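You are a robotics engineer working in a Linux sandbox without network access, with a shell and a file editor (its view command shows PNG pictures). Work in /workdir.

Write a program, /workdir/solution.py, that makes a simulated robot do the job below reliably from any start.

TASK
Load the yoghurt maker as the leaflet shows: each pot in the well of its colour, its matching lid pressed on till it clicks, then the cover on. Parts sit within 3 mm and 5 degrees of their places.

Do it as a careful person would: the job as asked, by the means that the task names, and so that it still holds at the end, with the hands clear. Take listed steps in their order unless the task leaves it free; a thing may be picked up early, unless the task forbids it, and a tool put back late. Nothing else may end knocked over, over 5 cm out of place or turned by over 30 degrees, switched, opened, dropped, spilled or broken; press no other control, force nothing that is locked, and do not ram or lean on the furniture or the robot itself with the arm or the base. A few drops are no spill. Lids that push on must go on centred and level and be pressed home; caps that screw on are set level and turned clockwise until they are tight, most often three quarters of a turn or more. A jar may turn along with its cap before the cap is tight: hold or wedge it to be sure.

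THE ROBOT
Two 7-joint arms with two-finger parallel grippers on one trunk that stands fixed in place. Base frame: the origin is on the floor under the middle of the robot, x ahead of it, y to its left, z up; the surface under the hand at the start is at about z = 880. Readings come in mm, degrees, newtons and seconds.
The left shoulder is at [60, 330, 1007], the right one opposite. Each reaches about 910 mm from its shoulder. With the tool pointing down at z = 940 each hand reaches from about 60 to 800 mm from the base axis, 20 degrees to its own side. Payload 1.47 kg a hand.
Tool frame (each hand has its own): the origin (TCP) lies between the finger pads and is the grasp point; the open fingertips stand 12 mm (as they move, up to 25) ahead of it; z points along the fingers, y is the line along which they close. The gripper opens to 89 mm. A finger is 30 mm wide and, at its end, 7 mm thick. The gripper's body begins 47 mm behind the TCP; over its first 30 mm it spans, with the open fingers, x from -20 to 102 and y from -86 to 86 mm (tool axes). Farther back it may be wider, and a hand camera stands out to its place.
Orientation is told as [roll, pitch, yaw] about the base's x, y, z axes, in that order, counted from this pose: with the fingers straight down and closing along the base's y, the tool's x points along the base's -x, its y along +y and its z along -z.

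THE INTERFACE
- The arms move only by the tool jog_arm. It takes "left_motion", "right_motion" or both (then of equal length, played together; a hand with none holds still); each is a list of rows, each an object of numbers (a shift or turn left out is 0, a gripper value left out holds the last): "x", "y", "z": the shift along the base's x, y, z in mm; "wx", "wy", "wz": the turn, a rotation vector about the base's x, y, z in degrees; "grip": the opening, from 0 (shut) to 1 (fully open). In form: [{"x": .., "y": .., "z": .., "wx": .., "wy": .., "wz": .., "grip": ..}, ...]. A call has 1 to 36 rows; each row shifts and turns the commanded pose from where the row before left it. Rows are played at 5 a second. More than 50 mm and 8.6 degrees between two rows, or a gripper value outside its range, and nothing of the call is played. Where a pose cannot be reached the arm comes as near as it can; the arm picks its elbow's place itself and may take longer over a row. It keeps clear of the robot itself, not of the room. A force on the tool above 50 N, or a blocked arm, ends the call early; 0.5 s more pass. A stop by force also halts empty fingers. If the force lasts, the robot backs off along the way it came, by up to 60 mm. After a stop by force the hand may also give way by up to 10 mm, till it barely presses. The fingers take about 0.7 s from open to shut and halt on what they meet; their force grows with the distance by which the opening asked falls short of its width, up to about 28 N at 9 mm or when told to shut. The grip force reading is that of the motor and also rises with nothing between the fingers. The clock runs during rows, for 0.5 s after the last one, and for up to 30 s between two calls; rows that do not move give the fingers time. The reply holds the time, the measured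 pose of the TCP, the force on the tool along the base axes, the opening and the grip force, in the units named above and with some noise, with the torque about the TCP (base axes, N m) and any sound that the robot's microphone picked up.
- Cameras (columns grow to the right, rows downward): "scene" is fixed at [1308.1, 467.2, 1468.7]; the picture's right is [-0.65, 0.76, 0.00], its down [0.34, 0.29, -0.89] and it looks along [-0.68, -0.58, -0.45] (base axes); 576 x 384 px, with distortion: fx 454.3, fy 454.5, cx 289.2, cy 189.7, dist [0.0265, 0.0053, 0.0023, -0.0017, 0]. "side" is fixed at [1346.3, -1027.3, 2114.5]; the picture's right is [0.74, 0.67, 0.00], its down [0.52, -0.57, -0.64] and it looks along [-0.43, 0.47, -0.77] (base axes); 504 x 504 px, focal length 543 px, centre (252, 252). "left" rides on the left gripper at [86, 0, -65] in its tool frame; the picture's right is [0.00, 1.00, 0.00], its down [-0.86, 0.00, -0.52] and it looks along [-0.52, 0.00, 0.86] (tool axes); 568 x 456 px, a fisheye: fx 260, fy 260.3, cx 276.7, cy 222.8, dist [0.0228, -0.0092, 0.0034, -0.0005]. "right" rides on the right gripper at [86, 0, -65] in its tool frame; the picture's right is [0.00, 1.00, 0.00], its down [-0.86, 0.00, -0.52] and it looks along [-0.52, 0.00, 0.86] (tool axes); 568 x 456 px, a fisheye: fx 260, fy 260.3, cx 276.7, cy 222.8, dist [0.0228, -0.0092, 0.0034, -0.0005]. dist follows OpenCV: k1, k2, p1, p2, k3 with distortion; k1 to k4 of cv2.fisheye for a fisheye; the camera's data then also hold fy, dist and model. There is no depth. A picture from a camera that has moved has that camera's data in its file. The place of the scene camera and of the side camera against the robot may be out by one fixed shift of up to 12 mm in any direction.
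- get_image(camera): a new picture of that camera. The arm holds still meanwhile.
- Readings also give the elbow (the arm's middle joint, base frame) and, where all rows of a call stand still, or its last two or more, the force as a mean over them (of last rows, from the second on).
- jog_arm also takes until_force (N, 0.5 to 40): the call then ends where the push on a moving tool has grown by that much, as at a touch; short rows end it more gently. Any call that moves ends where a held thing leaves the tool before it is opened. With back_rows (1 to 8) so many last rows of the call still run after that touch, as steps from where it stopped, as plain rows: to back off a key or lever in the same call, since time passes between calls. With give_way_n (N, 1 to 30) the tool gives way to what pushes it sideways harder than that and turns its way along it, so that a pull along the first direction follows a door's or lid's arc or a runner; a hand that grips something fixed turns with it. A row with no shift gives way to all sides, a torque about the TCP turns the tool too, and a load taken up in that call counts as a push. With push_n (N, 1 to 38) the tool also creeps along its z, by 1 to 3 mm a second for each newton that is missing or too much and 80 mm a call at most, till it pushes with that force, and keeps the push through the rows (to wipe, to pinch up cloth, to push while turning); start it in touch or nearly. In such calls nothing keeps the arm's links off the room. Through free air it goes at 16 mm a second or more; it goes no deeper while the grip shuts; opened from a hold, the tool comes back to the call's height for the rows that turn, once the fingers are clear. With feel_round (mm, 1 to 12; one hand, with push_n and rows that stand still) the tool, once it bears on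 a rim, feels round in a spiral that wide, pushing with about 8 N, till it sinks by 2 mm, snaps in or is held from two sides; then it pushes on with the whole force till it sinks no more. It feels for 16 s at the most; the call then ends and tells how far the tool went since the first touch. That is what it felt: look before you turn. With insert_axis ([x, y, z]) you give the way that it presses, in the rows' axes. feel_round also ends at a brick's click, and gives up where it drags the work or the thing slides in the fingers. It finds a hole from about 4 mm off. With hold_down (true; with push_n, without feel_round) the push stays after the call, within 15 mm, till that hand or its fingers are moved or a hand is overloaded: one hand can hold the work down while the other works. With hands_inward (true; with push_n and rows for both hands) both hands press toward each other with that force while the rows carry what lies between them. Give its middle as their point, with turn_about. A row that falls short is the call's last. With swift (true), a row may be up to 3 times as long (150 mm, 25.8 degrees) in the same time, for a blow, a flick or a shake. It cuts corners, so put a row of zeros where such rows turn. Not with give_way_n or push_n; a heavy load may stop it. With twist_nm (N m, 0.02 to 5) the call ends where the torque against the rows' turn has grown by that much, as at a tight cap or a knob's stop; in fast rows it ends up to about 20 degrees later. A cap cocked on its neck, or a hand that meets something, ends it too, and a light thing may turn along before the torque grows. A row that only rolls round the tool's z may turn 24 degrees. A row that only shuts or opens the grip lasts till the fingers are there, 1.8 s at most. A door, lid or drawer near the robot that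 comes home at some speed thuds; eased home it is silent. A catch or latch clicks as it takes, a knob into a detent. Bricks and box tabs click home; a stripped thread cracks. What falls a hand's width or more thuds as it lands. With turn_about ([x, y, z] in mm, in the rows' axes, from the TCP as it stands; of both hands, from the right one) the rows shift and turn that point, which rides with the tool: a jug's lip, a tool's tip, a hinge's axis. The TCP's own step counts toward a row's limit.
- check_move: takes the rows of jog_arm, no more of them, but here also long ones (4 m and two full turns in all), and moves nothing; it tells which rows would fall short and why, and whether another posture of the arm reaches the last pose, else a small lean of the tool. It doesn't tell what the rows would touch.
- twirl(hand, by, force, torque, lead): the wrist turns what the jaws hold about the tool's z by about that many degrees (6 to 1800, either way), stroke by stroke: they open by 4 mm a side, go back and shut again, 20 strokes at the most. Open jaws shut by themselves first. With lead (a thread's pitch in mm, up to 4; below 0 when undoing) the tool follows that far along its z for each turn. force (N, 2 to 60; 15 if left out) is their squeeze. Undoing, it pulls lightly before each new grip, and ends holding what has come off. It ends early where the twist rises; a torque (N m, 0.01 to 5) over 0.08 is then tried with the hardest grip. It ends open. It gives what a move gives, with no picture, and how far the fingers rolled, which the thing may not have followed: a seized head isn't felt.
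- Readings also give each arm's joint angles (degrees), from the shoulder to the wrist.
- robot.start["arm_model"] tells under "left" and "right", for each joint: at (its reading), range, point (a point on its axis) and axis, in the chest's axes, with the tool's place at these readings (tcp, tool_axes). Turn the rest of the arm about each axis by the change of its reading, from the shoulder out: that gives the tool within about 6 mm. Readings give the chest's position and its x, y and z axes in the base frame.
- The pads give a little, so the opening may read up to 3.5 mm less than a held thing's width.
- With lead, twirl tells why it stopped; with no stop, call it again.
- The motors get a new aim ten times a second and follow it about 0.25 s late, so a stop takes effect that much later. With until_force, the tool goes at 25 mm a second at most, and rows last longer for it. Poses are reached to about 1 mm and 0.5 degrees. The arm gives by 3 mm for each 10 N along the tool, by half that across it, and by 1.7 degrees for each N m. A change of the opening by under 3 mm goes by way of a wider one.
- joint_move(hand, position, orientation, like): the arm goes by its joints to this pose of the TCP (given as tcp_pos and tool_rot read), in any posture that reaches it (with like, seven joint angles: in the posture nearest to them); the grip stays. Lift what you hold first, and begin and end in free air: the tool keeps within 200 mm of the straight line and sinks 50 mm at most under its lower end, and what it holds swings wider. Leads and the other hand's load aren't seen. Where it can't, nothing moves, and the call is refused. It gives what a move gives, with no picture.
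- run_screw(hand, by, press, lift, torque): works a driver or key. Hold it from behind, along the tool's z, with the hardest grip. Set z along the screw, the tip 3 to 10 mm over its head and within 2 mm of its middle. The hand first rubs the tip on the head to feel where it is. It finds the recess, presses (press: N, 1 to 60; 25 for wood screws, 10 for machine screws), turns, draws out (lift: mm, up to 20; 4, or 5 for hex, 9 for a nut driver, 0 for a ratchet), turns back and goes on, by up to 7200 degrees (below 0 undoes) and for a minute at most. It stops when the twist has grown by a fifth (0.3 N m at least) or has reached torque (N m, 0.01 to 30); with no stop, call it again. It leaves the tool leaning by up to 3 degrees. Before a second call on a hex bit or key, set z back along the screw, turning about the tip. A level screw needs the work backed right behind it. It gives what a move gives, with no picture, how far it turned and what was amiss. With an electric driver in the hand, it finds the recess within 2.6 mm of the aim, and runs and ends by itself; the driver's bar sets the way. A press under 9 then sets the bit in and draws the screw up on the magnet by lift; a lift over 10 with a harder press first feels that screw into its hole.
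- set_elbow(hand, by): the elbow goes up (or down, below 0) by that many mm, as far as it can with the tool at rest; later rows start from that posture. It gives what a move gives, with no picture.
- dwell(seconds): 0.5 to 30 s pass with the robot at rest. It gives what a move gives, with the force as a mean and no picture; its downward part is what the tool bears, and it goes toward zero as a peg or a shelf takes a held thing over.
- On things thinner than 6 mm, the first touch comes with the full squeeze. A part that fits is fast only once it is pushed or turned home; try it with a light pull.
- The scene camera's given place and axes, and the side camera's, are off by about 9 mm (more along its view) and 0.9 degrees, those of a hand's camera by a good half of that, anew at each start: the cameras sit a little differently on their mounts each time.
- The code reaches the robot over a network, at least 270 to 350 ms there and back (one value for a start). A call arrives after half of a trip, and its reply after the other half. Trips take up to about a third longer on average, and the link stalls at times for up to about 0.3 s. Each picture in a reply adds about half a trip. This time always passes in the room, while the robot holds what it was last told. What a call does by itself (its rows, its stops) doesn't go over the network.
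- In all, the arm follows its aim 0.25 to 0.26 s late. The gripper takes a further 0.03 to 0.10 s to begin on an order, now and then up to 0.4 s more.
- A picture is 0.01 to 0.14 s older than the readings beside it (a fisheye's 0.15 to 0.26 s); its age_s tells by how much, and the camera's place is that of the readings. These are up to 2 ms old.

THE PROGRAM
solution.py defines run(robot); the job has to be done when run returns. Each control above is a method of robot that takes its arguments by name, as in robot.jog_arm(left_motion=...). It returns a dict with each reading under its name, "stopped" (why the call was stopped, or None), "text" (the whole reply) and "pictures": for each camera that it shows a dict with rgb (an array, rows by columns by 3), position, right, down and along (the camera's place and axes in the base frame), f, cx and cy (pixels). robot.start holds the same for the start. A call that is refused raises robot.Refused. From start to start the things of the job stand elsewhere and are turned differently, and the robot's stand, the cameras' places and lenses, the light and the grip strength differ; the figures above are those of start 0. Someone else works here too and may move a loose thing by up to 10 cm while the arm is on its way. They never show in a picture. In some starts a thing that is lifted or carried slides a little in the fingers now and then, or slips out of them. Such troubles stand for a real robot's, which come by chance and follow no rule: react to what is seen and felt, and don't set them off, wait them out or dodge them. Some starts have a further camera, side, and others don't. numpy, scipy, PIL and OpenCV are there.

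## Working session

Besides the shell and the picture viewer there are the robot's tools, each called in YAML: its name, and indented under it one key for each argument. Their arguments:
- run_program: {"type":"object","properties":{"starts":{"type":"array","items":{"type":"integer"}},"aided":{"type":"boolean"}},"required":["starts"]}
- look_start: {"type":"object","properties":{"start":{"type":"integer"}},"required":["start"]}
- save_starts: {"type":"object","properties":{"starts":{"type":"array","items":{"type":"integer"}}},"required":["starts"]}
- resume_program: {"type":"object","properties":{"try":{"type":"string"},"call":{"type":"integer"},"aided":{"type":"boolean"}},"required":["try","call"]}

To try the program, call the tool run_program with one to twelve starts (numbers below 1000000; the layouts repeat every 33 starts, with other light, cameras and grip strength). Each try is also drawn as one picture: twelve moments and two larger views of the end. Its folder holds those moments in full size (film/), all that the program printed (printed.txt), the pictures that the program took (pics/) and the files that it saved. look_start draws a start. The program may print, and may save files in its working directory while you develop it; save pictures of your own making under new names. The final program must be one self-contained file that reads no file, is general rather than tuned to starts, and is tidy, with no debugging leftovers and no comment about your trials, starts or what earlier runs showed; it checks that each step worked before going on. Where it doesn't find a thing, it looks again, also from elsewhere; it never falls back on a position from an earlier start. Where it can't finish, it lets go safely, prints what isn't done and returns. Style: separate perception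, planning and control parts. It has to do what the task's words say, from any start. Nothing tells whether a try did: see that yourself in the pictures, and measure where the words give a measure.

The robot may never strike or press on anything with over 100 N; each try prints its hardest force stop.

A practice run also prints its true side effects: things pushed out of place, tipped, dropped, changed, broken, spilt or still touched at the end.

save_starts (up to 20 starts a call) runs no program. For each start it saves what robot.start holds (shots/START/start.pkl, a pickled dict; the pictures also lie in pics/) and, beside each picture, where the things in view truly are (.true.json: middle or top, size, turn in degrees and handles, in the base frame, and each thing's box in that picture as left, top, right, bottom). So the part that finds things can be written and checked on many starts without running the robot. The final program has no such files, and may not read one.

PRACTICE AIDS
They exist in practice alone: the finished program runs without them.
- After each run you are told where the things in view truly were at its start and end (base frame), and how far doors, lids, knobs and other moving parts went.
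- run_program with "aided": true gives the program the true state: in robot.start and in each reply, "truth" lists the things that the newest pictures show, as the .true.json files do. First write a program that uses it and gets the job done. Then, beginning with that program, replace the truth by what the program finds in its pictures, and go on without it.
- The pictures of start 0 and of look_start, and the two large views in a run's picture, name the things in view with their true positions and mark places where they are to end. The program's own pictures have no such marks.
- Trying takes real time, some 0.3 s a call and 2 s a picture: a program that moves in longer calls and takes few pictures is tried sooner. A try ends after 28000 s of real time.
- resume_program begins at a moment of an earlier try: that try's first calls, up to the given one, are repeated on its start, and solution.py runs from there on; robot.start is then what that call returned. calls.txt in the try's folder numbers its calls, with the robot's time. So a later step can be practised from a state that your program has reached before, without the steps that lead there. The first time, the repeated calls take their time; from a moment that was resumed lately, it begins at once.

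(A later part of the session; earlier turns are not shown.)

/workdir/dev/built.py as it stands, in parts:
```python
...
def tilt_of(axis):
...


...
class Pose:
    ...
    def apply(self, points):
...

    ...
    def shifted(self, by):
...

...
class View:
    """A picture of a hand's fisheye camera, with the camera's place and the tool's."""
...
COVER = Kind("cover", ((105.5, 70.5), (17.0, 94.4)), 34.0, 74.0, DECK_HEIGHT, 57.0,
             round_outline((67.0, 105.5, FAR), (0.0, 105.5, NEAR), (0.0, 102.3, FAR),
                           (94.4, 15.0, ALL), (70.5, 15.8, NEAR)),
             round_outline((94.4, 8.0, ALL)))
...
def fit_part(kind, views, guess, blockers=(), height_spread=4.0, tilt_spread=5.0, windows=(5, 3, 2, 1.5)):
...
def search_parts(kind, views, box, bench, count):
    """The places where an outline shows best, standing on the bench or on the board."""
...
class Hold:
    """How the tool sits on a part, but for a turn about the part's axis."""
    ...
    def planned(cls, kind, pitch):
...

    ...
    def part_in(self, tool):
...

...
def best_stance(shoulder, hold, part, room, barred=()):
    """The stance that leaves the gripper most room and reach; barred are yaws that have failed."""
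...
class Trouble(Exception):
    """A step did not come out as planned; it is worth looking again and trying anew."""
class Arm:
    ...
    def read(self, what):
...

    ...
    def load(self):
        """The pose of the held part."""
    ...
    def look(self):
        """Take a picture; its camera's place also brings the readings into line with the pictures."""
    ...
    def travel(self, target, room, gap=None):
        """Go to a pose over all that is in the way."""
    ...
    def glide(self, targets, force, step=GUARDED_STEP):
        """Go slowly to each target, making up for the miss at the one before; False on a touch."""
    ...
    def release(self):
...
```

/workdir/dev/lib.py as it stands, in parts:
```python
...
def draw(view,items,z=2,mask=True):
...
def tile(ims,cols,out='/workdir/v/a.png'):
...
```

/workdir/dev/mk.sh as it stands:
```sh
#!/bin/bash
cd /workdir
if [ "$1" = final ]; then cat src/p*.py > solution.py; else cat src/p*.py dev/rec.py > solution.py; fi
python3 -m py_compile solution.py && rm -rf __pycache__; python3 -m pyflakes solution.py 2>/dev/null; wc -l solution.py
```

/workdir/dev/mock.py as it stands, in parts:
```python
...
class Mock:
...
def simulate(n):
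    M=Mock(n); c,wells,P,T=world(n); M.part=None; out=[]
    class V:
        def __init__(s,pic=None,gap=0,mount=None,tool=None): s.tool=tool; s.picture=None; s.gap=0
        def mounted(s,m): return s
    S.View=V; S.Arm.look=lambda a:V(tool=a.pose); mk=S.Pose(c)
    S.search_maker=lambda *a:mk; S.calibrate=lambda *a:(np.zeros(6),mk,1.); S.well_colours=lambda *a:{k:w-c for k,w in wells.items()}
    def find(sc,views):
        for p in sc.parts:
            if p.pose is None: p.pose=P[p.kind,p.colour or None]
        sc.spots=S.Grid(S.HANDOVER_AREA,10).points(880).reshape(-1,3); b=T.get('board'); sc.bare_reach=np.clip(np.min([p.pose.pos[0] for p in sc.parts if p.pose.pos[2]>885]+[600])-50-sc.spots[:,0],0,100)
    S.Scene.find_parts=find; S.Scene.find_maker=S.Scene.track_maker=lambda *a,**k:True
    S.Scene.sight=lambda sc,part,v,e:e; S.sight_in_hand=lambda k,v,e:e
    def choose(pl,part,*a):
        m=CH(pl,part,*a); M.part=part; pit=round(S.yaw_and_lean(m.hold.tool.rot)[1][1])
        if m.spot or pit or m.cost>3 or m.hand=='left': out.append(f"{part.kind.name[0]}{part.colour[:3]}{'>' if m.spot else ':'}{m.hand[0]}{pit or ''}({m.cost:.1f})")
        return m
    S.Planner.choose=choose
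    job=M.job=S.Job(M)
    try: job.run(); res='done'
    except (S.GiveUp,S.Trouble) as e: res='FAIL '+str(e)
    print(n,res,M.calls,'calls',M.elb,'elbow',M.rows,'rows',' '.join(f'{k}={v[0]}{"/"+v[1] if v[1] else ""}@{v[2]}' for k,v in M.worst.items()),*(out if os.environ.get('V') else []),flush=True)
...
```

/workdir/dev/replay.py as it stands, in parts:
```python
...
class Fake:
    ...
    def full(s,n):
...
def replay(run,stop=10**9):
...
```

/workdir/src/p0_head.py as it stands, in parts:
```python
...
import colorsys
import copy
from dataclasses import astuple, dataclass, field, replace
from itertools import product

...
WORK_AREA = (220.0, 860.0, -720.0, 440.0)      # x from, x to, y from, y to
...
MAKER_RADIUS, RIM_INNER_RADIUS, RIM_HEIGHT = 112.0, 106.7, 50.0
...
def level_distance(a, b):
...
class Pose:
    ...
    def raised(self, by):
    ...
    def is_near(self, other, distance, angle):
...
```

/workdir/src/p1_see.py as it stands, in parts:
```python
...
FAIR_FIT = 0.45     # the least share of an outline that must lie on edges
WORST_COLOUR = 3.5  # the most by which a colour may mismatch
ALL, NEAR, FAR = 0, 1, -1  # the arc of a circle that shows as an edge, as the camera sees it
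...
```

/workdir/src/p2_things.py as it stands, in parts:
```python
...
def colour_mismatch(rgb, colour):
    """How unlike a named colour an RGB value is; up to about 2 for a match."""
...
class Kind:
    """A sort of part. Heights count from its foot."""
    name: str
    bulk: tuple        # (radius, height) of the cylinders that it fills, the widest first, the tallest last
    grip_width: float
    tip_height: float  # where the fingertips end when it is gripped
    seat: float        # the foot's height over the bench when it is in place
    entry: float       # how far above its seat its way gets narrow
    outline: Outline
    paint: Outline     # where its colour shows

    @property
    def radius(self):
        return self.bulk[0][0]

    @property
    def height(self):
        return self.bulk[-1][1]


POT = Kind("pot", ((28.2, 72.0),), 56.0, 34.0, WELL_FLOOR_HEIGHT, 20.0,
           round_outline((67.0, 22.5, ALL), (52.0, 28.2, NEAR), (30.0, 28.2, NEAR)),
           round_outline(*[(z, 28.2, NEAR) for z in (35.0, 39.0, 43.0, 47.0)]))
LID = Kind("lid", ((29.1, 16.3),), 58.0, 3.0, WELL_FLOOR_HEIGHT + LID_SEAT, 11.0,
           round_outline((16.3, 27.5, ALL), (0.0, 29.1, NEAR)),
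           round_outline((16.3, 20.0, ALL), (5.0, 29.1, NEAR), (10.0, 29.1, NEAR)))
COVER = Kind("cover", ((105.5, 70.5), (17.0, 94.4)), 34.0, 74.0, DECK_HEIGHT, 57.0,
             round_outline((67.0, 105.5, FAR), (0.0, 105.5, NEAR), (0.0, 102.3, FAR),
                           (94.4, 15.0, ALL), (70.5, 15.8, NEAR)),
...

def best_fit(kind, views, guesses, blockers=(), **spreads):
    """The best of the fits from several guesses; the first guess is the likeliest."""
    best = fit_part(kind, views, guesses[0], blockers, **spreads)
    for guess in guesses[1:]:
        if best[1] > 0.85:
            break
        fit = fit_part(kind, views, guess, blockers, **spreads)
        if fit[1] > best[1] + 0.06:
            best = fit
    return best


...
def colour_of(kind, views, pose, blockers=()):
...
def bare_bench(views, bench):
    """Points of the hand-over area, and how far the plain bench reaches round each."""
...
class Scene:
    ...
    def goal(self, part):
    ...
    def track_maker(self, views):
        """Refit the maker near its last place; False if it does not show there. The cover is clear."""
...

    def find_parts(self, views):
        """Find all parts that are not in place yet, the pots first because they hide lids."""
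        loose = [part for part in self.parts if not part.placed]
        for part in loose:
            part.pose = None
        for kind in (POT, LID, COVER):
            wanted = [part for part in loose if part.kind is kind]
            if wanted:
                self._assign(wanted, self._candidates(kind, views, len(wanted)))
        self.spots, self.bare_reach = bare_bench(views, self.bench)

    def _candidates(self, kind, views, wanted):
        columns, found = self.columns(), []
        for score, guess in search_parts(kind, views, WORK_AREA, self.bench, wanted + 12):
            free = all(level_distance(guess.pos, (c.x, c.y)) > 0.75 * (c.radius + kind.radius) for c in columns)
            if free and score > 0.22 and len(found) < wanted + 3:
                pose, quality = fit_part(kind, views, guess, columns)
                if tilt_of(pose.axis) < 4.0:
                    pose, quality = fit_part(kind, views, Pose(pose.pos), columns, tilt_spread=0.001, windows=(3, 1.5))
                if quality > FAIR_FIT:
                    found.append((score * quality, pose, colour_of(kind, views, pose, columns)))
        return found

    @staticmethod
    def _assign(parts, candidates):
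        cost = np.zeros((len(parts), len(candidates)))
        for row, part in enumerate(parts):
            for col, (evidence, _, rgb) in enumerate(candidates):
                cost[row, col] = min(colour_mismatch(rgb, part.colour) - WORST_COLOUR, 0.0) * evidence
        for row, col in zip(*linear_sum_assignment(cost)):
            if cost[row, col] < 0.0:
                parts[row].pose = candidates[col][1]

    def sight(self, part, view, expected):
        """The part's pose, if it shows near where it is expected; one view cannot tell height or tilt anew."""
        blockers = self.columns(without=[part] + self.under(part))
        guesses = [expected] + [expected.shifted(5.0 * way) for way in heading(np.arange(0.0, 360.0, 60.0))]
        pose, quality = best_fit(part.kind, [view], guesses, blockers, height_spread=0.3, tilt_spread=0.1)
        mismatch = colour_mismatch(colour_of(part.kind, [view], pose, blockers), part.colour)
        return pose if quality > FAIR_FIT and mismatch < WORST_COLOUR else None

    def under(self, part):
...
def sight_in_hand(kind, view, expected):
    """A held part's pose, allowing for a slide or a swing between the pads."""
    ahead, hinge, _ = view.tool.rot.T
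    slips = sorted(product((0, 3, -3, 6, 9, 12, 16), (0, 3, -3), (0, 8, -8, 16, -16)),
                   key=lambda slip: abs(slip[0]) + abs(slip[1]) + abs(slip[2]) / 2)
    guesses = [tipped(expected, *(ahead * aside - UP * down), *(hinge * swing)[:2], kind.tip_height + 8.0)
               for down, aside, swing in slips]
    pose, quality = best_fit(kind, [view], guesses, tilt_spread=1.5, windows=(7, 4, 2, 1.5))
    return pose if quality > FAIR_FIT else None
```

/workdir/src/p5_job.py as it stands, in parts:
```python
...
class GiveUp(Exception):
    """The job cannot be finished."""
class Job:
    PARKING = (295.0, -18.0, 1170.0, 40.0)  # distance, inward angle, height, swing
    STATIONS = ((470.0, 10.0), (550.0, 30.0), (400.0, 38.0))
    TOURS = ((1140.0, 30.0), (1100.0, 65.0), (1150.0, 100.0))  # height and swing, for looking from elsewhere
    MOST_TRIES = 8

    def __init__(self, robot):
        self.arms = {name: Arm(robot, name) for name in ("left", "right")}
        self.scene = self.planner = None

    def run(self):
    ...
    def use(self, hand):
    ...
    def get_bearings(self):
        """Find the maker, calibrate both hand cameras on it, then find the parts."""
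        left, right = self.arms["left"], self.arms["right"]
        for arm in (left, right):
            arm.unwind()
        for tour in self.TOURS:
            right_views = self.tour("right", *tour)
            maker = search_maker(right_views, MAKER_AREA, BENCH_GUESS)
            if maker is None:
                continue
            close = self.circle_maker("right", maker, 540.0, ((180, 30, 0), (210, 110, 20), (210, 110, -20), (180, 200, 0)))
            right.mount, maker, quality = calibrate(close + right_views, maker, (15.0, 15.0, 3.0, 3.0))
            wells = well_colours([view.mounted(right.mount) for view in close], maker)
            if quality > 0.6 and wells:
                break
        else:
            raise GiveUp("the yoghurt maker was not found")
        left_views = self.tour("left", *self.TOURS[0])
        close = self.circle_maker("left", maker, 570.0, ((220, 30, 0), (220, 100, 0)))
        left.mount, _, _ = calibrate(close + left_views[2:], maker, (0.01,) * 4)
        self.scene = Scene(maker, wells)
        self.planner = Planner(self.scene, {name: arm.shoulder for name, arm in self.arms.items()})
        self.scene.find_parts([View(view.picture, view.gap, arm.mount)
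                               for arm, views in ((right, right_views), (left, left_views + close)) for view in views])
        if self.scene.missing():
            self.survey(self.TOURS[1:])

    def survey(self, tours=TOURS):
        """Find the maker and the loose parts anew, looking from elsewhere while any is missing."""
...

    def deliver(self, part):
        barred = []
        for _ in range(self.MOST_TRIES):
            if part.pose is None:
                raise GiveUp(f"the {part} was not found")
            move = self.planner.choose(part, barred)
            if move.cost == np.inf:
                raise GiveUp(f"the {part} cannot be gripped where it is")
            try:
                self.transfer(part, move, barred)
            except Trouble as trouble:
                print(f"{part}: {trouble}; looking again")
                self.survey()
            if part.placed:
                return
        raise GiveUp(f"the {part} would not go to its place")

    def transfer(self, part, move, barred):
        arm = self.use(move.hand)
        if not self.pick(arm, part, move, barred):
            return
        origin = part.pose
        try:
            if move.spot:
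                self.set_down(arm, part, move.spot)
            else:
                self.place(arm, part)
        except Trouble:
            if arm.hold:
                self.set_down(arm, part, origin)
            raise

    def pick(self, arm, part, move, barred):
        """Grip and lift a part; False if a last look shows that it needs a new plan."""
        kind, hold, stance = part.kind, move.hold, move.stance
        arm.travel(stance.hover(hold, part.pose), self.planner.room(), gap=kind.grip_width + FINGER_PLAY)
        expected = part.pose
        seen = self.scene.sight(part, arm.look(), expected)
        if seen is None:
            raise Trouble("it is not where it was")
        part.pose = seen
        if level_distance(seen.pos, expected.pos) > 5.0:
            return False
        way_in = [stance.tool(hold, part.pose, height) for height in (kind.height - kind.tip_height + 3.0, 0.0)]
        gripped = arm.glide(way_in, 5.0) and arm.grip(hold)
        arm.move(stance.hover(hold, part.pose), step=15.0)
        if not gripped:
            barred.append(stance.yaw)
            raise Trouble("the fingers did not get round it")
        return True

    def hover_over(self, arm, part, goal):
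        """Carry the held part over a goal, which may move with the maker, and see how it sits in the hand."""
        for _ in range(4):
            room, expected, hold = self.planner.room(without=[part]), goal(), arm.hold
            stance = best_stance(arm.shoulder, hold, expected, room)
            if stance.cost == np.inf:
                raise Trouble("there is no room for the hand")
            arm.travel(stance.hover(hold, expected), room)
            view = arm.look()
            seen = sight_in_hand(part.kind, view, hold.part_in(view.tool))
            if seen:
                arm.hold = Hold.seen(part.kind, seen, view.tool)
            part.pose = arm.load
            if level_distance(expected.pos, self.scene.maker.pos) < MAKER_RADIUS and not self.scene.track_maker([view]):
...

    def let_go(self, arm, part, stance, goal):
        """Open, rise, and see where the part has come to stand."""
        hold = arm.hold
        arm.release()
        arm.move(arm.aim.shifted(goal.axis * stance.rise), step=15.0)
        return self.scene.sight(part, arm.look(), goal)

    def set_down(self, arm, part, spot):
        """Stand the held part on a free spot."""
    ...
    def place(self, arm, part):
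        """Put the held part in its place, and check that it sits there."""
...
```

View /workdir/v/a.png

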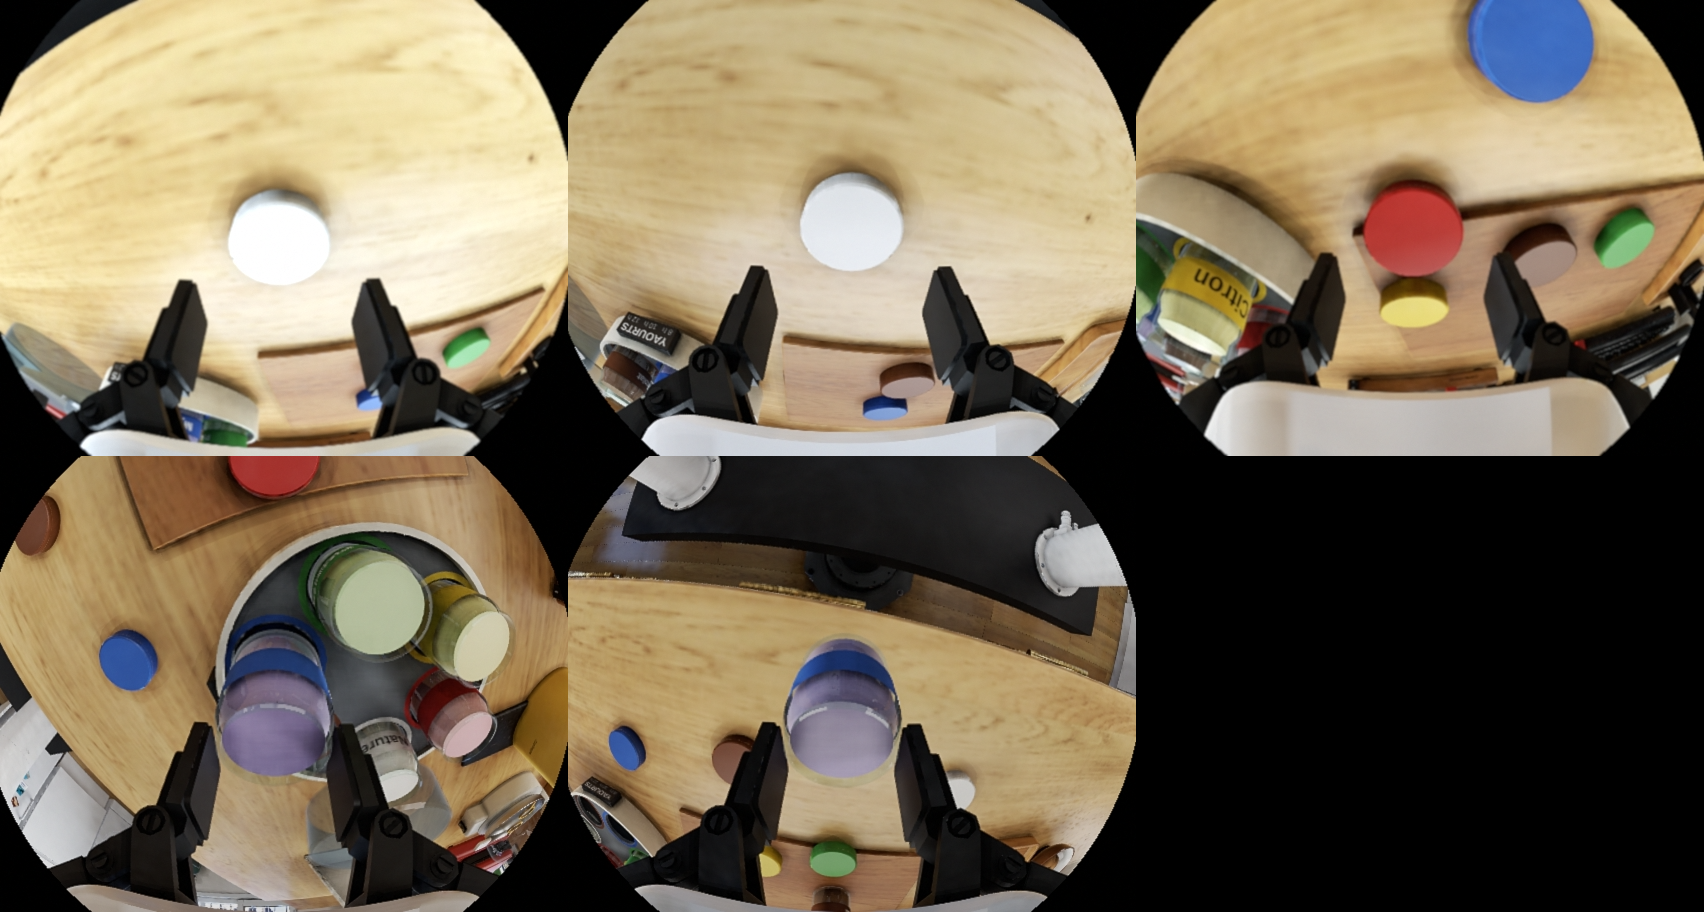

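```bash
cd /workdir; cat > dev/t14.py <<'EOF'
import sys,time; sys.path.insert(0,'/workdir/dev')
from lib import *
import replay
F=replay.Fake('010_start3'); M={'left':np.array([1.2,-3.4,3.6,-.1,-.1,.4]),'right':np.array([1.2,-1.3,10.2,-.2,.1,-.5])}
def view(n):
    r=F.full(n); h=F.L[n][1]['camera']; k=n
    while F.L[k][0]=='get_image': k-=1
    return S.View(r['pictures'][h],F.L[k][2][h+'_finger_gap'],M[h])
V=[view(n) for n in range(217,233) if F.L[n][0]=='get_image']
print(len(V))
t=time.time()
for sc,g in S.search_parts(S.COVER,V,S.WORK_AREA,881.3,5):
    p,q=S.fit_part(S.COVER,V,g); print(round(sc,2),g.pos,p.pos,round(q,2),S.tilt_of(p.axis))
print(time.time()-t)
g=S.Pose(np.array([658,-593,881.3])); p,q=S.fit_part(S.COVER,V,g); print(p.pos,q)
tile([draw(v,[(S.COVER.outline,p)],1) for v in V[4:]],2)
for n in (271,275,281,285):
    v=view(n); T=F.truth['blueberry yoghurt pot']; g=S.Pose(np.array(T['centre'])-[0,0,35])
    hold=S.Hold.planned(S.POT,0); e=hold.part_in(v.tool)
    for dn in (24,27,30,33,36):
        p,q=S.fit_part(S.POT,[v],e.shifted(-dn*e.axis),tilt_spread=1.5,windows=(7,4,2,1.5)); print(n,dn,round(q,2),p.apply([0,0,36])-T['centre'],round(S.tilt_of(p.axis),1),T['tilt'])
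EOF
python3 dev/t14.py
```

```text
8
0.2 [ 682.  -321.   890.3] [ 683.8 -320.4  889.6] 0.29 1.3131182866725204
0.19 [ 718.  -360.   881.3] [ 714.7 -356.8  884.8] 0.27 1.0736269025962957
0.19 [ 670.  -360.   890.3] [ 671.1 -361.5  888.2] 0.27 0.7518836113021771
0.19 [ 646.  -324.   881.3] [ 649.7 -324.5  879.8] 0.26 1.4640590928963335
0.18 [ 658.  -591.   881.3] [ 659.5 -594.5  879.4] 0.69 0.1524160697822582
7.819463491439819
[ 659.5 -594.6  879.4] 0.6885245901639344
271 24 0.23 [-0.8  1.7 14. ] 0.4 1
271 27 0.49 [-0.7  1.5  7.8] 0.4 1
271 30 0.56 [-0.7  2.5  8.3] 1.4 1
271 33 0.85 [-0.5  0.5  1.1] 0.8 1
271 36 0.8 [-0.5  0.6  1.2] 0.4 1
275 24 0.16 [-0.7  2.3 13. ] 0.7 1
275 27 0.55 [0.7 3.5 9.5] 0.5 1
275 30 0.61 [0.8 3.9 9.7] 0.5 1
275 33 0.68 [-0.   1.1  1.4] 2.5 1
275 36 0.91 [-0.1  1.   1.5] 0.4 1
281 24 0.38 [-1.  -0.8  8.3] 18.4 15
281 27 0.48 [ 0.2  1.5 11.4] 18.1 15
281 30 0.58 [0.1 1.1 8.6] 17.7 15
281 33 0.67 [-0.3  0.7  2. ] 18.1 15
281 36 0.92 [-0.2  0.6  1.9] 15.9 15
285 24 0.2 [ 1.8  1.7 10.6] 17.8 15
285 27 0.61 [-0.9  0.5  9.7] 18.1 15
285 30 0.68 [-1.5  0.3 10.7] 16.5 15
285 33 0.87 [-0.4  0.6  1.2] 15.4 15
285 36 0.87 [-0.4  0.6  1.3] 15.4 15
```

View /workdir/v/a.png

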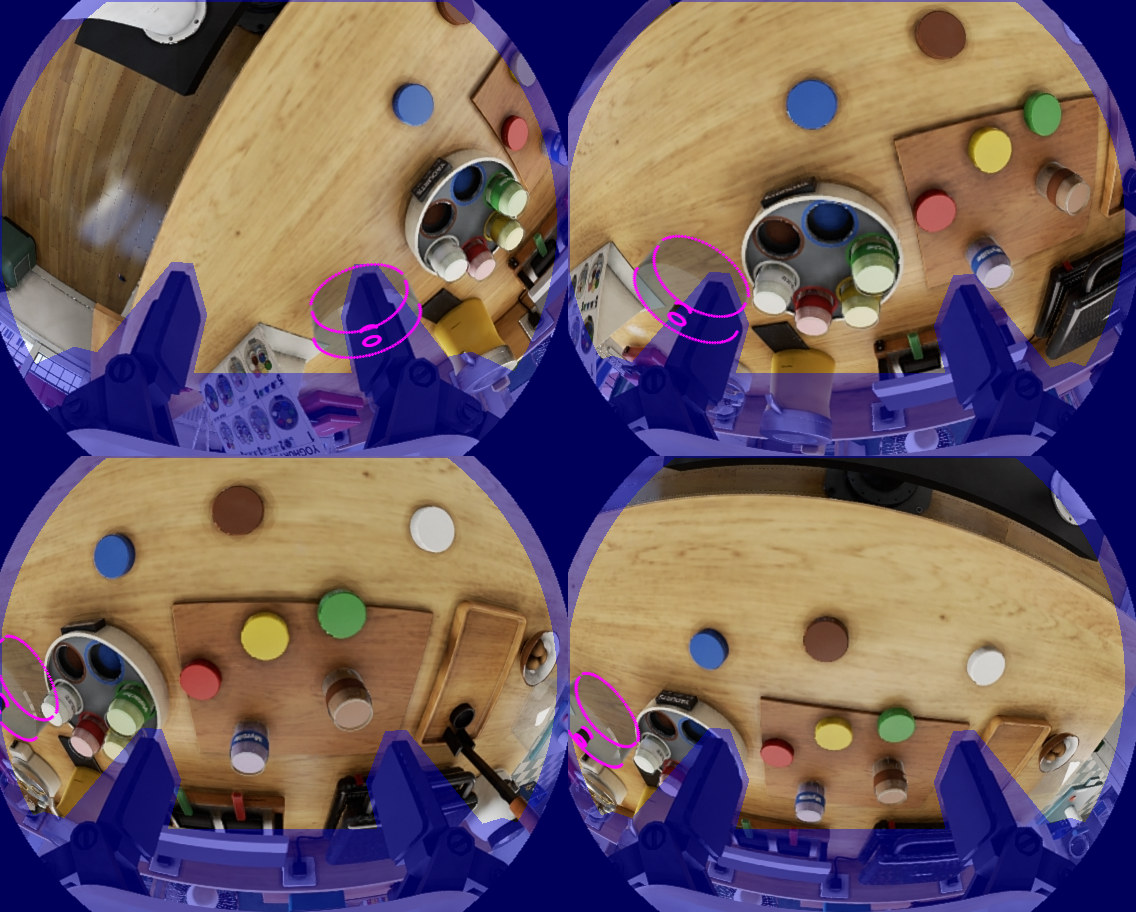

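```bash
cd /workdir; python3 - <<'EOF'
p='src/p2_things.py'; s=open(p).read()
def rep(a,b):
    global s
    assert s.count(a)==1,(s.count(a),a)
    s=s.replace(a,b)
rep('''    outline: Outline
    paint: Outline     # where its colour shows
''','''    good_fit: float    # this share of its outline shows at a true fit only
    outline: Outline
    paint: Outline     # where its colour shows
''')
rep('WELL_FLOOR_HEIGHT, 20.0,\n','WELL_FLOOR_HEIGHT, 20.0, 0.82,\n')
rep('LID_SEAT, 11.0,\n','LID_SEAT, 11.0, 0.82,\n')
rep('DECK_HEIGHT, 57.0,\n','DECK_HEIGHT, 57.0, 0.66,\n')
rep('if best[1] > 0.85:','if best[1] > kind.good_fit:')
a=s.index('    def find_parts(self, views):'); b=s.index('    @staticmethod\n    def _assign')
s=s[:a]+'''    def find_parts(self, views):
        """Find the loose parts: where they last were, or else anywhere. Pots come first, for they hide lids."""
        for kind in (POT, LID, COVER):
            loose = [part for part in self.parts if part.kind is kind and not part.placed]
            for part in loose:
                part.pose = part.pose and self._confirm(part, views, part.pose)
            wanted = [part for part in loose if part.pose is None]
            if wanted:
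                self._assign(wanted, self._candidates(kind, views, len(wanted)))
        self.spots, self.bare_reach = bare_bench(views, self.bench)

    def _confirm(self, part, views, guess):
        blockers = self.columns(without=[part])
        pose, quality = fit_resting(part.kind, views, guess, blockers)
        mismatch = colour_mismatch(colour_of(part.kind, views, pose, blockers), part.colour)
        return pose if quality > FAIR_FIT and mismatch < WORST_COLOUR else None

    def _candidates(self, kind, views, wanted):
        columns, found = self.columns(), []
        for score, guess in search_parts(kind, views, WORK_AREA, self.bench, 24):
            free = all(level_distance(guess.pos, (c.x, c.y)) > 0.75 * (c.radius + kind.radius) for c in columns)
            if free and score > 0.12 and len(found) < wanted + 3:
                pose, quality = fit_resting(kind, views, guess, columns)
                if quality > FAIR_FIT:
                    found.append((score * quality, pose, colour_of(kind, views, pose, columns)))
        return found

'''+s[b:]
rep('''def best_fit(kind''','''def fit_resting(kind, views, guess, blockers):
    """A fit in several views; a part that is nearly level is taken to stand flat."""
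    pose, quality = fit_part(kind, views, guess, blockers)
    if tilt_of(pose.axis) > 5.5:
        return pose, quality
    return fit_part(kind, views, Pose(pose.pos), blockers, tilt_spread=0.001, windows=(3, 1.5))


def best_fit(kind''')
rep('''        """The part's pose, if it shows near where it is expected; one view cannot tell height or tilt anew."""
''','''        """The part's pose, if it shows near where it is expected; one view cannot tell its height anew."""
''')
rep('''        pose, quality = best_fit(part.kind, [view], guesses, blockers, height_spread=0.3, tilt_spread=0.1)
        mismatch = colour_mismatch(colour_of(part.kind, [view], pose, blockers), part.colour)
        return pose if quality > FAIR_FIT and mismatch < WORST_COLOUR else None
''','''        tilt_spread = 0.1 + 0.15 * tilt_of(expected.axis)
        pose, quality = best_fit(part.kind, [view], guesses, blockers, height_spread=0.3, tilt_spread=tilt_spread)
        mismatch = colour_mismatch(colour_of(part.kind, [view], pose, blockers), part.colour)
        least = WEAK_FIT if level_distance(pose.pos, expected.pos) < 3.0 else FAIR_FIT
        return pose if quality > least and mismatch < WORST_COLOUR else None
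''')
rep('''    slips = sorted(product((0, 3, -3, 6, 9, 12, 16), (0, 3, -3), (0, 8, -8, 16, -16)),
''','''    slips = sorted(product(np.arange(-8.0, kind.height - kind.tip_height, 4.0), (0, 4, -4), (0, 8, -8, 16, -16)),
''')
open(p,'w').write(s)

p='src/p1_see.py'; s=open(p).read()
rep('''WORST_COLOUR = 3.5''','''WEAK_FIT = 0.3      # the same where a part shows just where it was expected
WORST_COLOUR = 3.5''')
open(p,'w').write(s)

p='src/p5_job.py'; s=open(p).read()
rep('STATIONS = ((470.0, 10.0), (550.0, 30.0), (400.0, 38.0))','STATIONS = ((470.0, -8.0), (500.0, 12.0), (550.0, 30.0), (400.0, 38.0))')
rep('close + left_views[2:]','close + left_views[3:]')
a=s.index('    def deliver(self, part):'); b=s.index('    def pick(self')
s=s[:a]+'''    def deliver(self, part):
        barred = []
        for _ in range(self.MOST_TRIES):
            if part.pose is None:
                self.survey()
            if part.pose is None:
                raise GiveUp(f"the {part} was not found")
            move = self.planner.choose(part, barred)
            if move.cost == np.inf:
                raise GiveUp(f"the {part} cannot be gripped where it is")
            try:
                self.transfer(part, move, barred)
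            except Trouble as trouble:
                print(f"{part}: {trouble}; looking again")
                part.pose = None
            if part.placed:
                return
        raise GiveUp(f"the {part} would not go to its place")

    def transfer(self, part, move, barred):
        """Make one move; whatever goes wrong, the hand ends empty."""
        arm, origin = self.use(move.hand), part.pose
        try:
            if not self.pick(arm, part, move, barred):
                return
            origin = part.pose
            self.check_hold(arm, part)
            if move.spot:
                self.set_down(arm, part, move.spot)
            else:
                self.place(arm, part)
        except Trouble:
            if arm.hold:
                self.put_back(arm, part, origin)
            raise

'''+s[b:]
a=s.index('    def hover_over(self'); b=s.index('    def let_go(self')
s=s[:a]+'''    def check_hold(self, arm, part):
        """See how the part sits in the hand now."""
        view = arm.look()
        seen = sight_in_hand(part.kind, view, arm.hold.part_in(view.tool))
        if seen is None:
            raise Trouble("it does not show in the hand")
        arm.hold = Hold.seen(part.kind, seen, view.tool)
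        part.pose = arm.load
        return view

    def hover_over(self, arm, part, goal):
        """Carry the held part over a goal, which may move with the maker, allowing for a slide on the way."""
        for _ in range(4):
            room, expected = self.planner.room(without=[part]), goal()
            stance = best_stance(arm.shoulder, arm.hold, expected, room)
            if stance.cost == np.inf:
                raise Trouble("there is no room for the hand")
            arm.travel(stance.hover(arm.hold, expected), room)
            view = self.check_hold(arm, part)
            if level_distance(expected.pos, self.scene.maker.pos) < MAKER_RADIUS and not self.scene.track_maker([view]):
                raise Trouble("the maker is not where it was")
            if stance.hover(arm.hold, goal()).is_near(arm.pose, 7.0, 5.0):
                break
        return stance

    def put_back(self, arm, part, origin):
        """Take the held part back to where it came from, lower it till it touches, and let go."""
        with suppress(Trouble):
            self.hover_over(arm, part, lambda: origin)
        if arm.hold:
            hover = arm.aim
            arm.glide([hover.raised(self.scene.bench - 10.0 - arm.load.pos[2])], 4.0, 3.0)
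            arm.release()
            arm.move(hover, step=15.0)

'''+s[b:]
rep('''        hold = arm.hold
        arm.release()
''','''        arm.release()
''')
open(p,'w').write(s)
p='src/p0_head.py'; s=open(p).read()
rep('import copy\n','import copy\nfrom contextlib import suppress\n')
open(p,'w').write(s)
EOF
dev/mk.sh; sed -i 's/S.Scene.sight=lambda sc,part,v,e:e;/S.Scene.sight=lambda sc,part,v,e:e; S.print=lambda *a:None;/' dev/mock.py; timeout 550 python3 dev/mock.py 0 3 10 27 12 5 2 20 | cut -c1-250
```

```text
1415 solution.py
0 done 247 calls 22 elbow 1624 rows joint=23/rJ7@10 miss=0@247 elbow z=1156@199 thing=18/citrus press@163 travel=10/cover@242
3 done 218 calls 16 elbow 1501 rows joint=18/rJ7@4 miss=0@218 elbow z=1183@120 travel=10/cover@213
10 done 265 calls 28 elbow 1734 rows joint=21/lJ7@18 miss=-1@228 elbow z=1111@228 travel=10/cover@260
27 done 252 calls 15 elbow 1754 rows joint=22/rJ7@142 miss=0@252 elbow z=1152@158 travel=10/cover@247
12 done 245 calls 20 elbow 1591 rows joint=21/lJ7@20 miss=0@245 elbow z=1166@210 travel=10/cover@240
5 done 224 calls 21 elbow 1431 rows joint=23/rJ7@11 miss=0@224 elbow z=1162@192 travel=10/cover@219
2 done 207 calls 16 elbow 1376 rows joint=23/rJ7@10 miss=0@207 elbow z=1168@121 travel=10/cover@202
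20 done 238 calls 21 elbow 1540 rows joint=23/lJ7@21 miss=0@238 elbow z=1160@189 travel=10/cover@233
```

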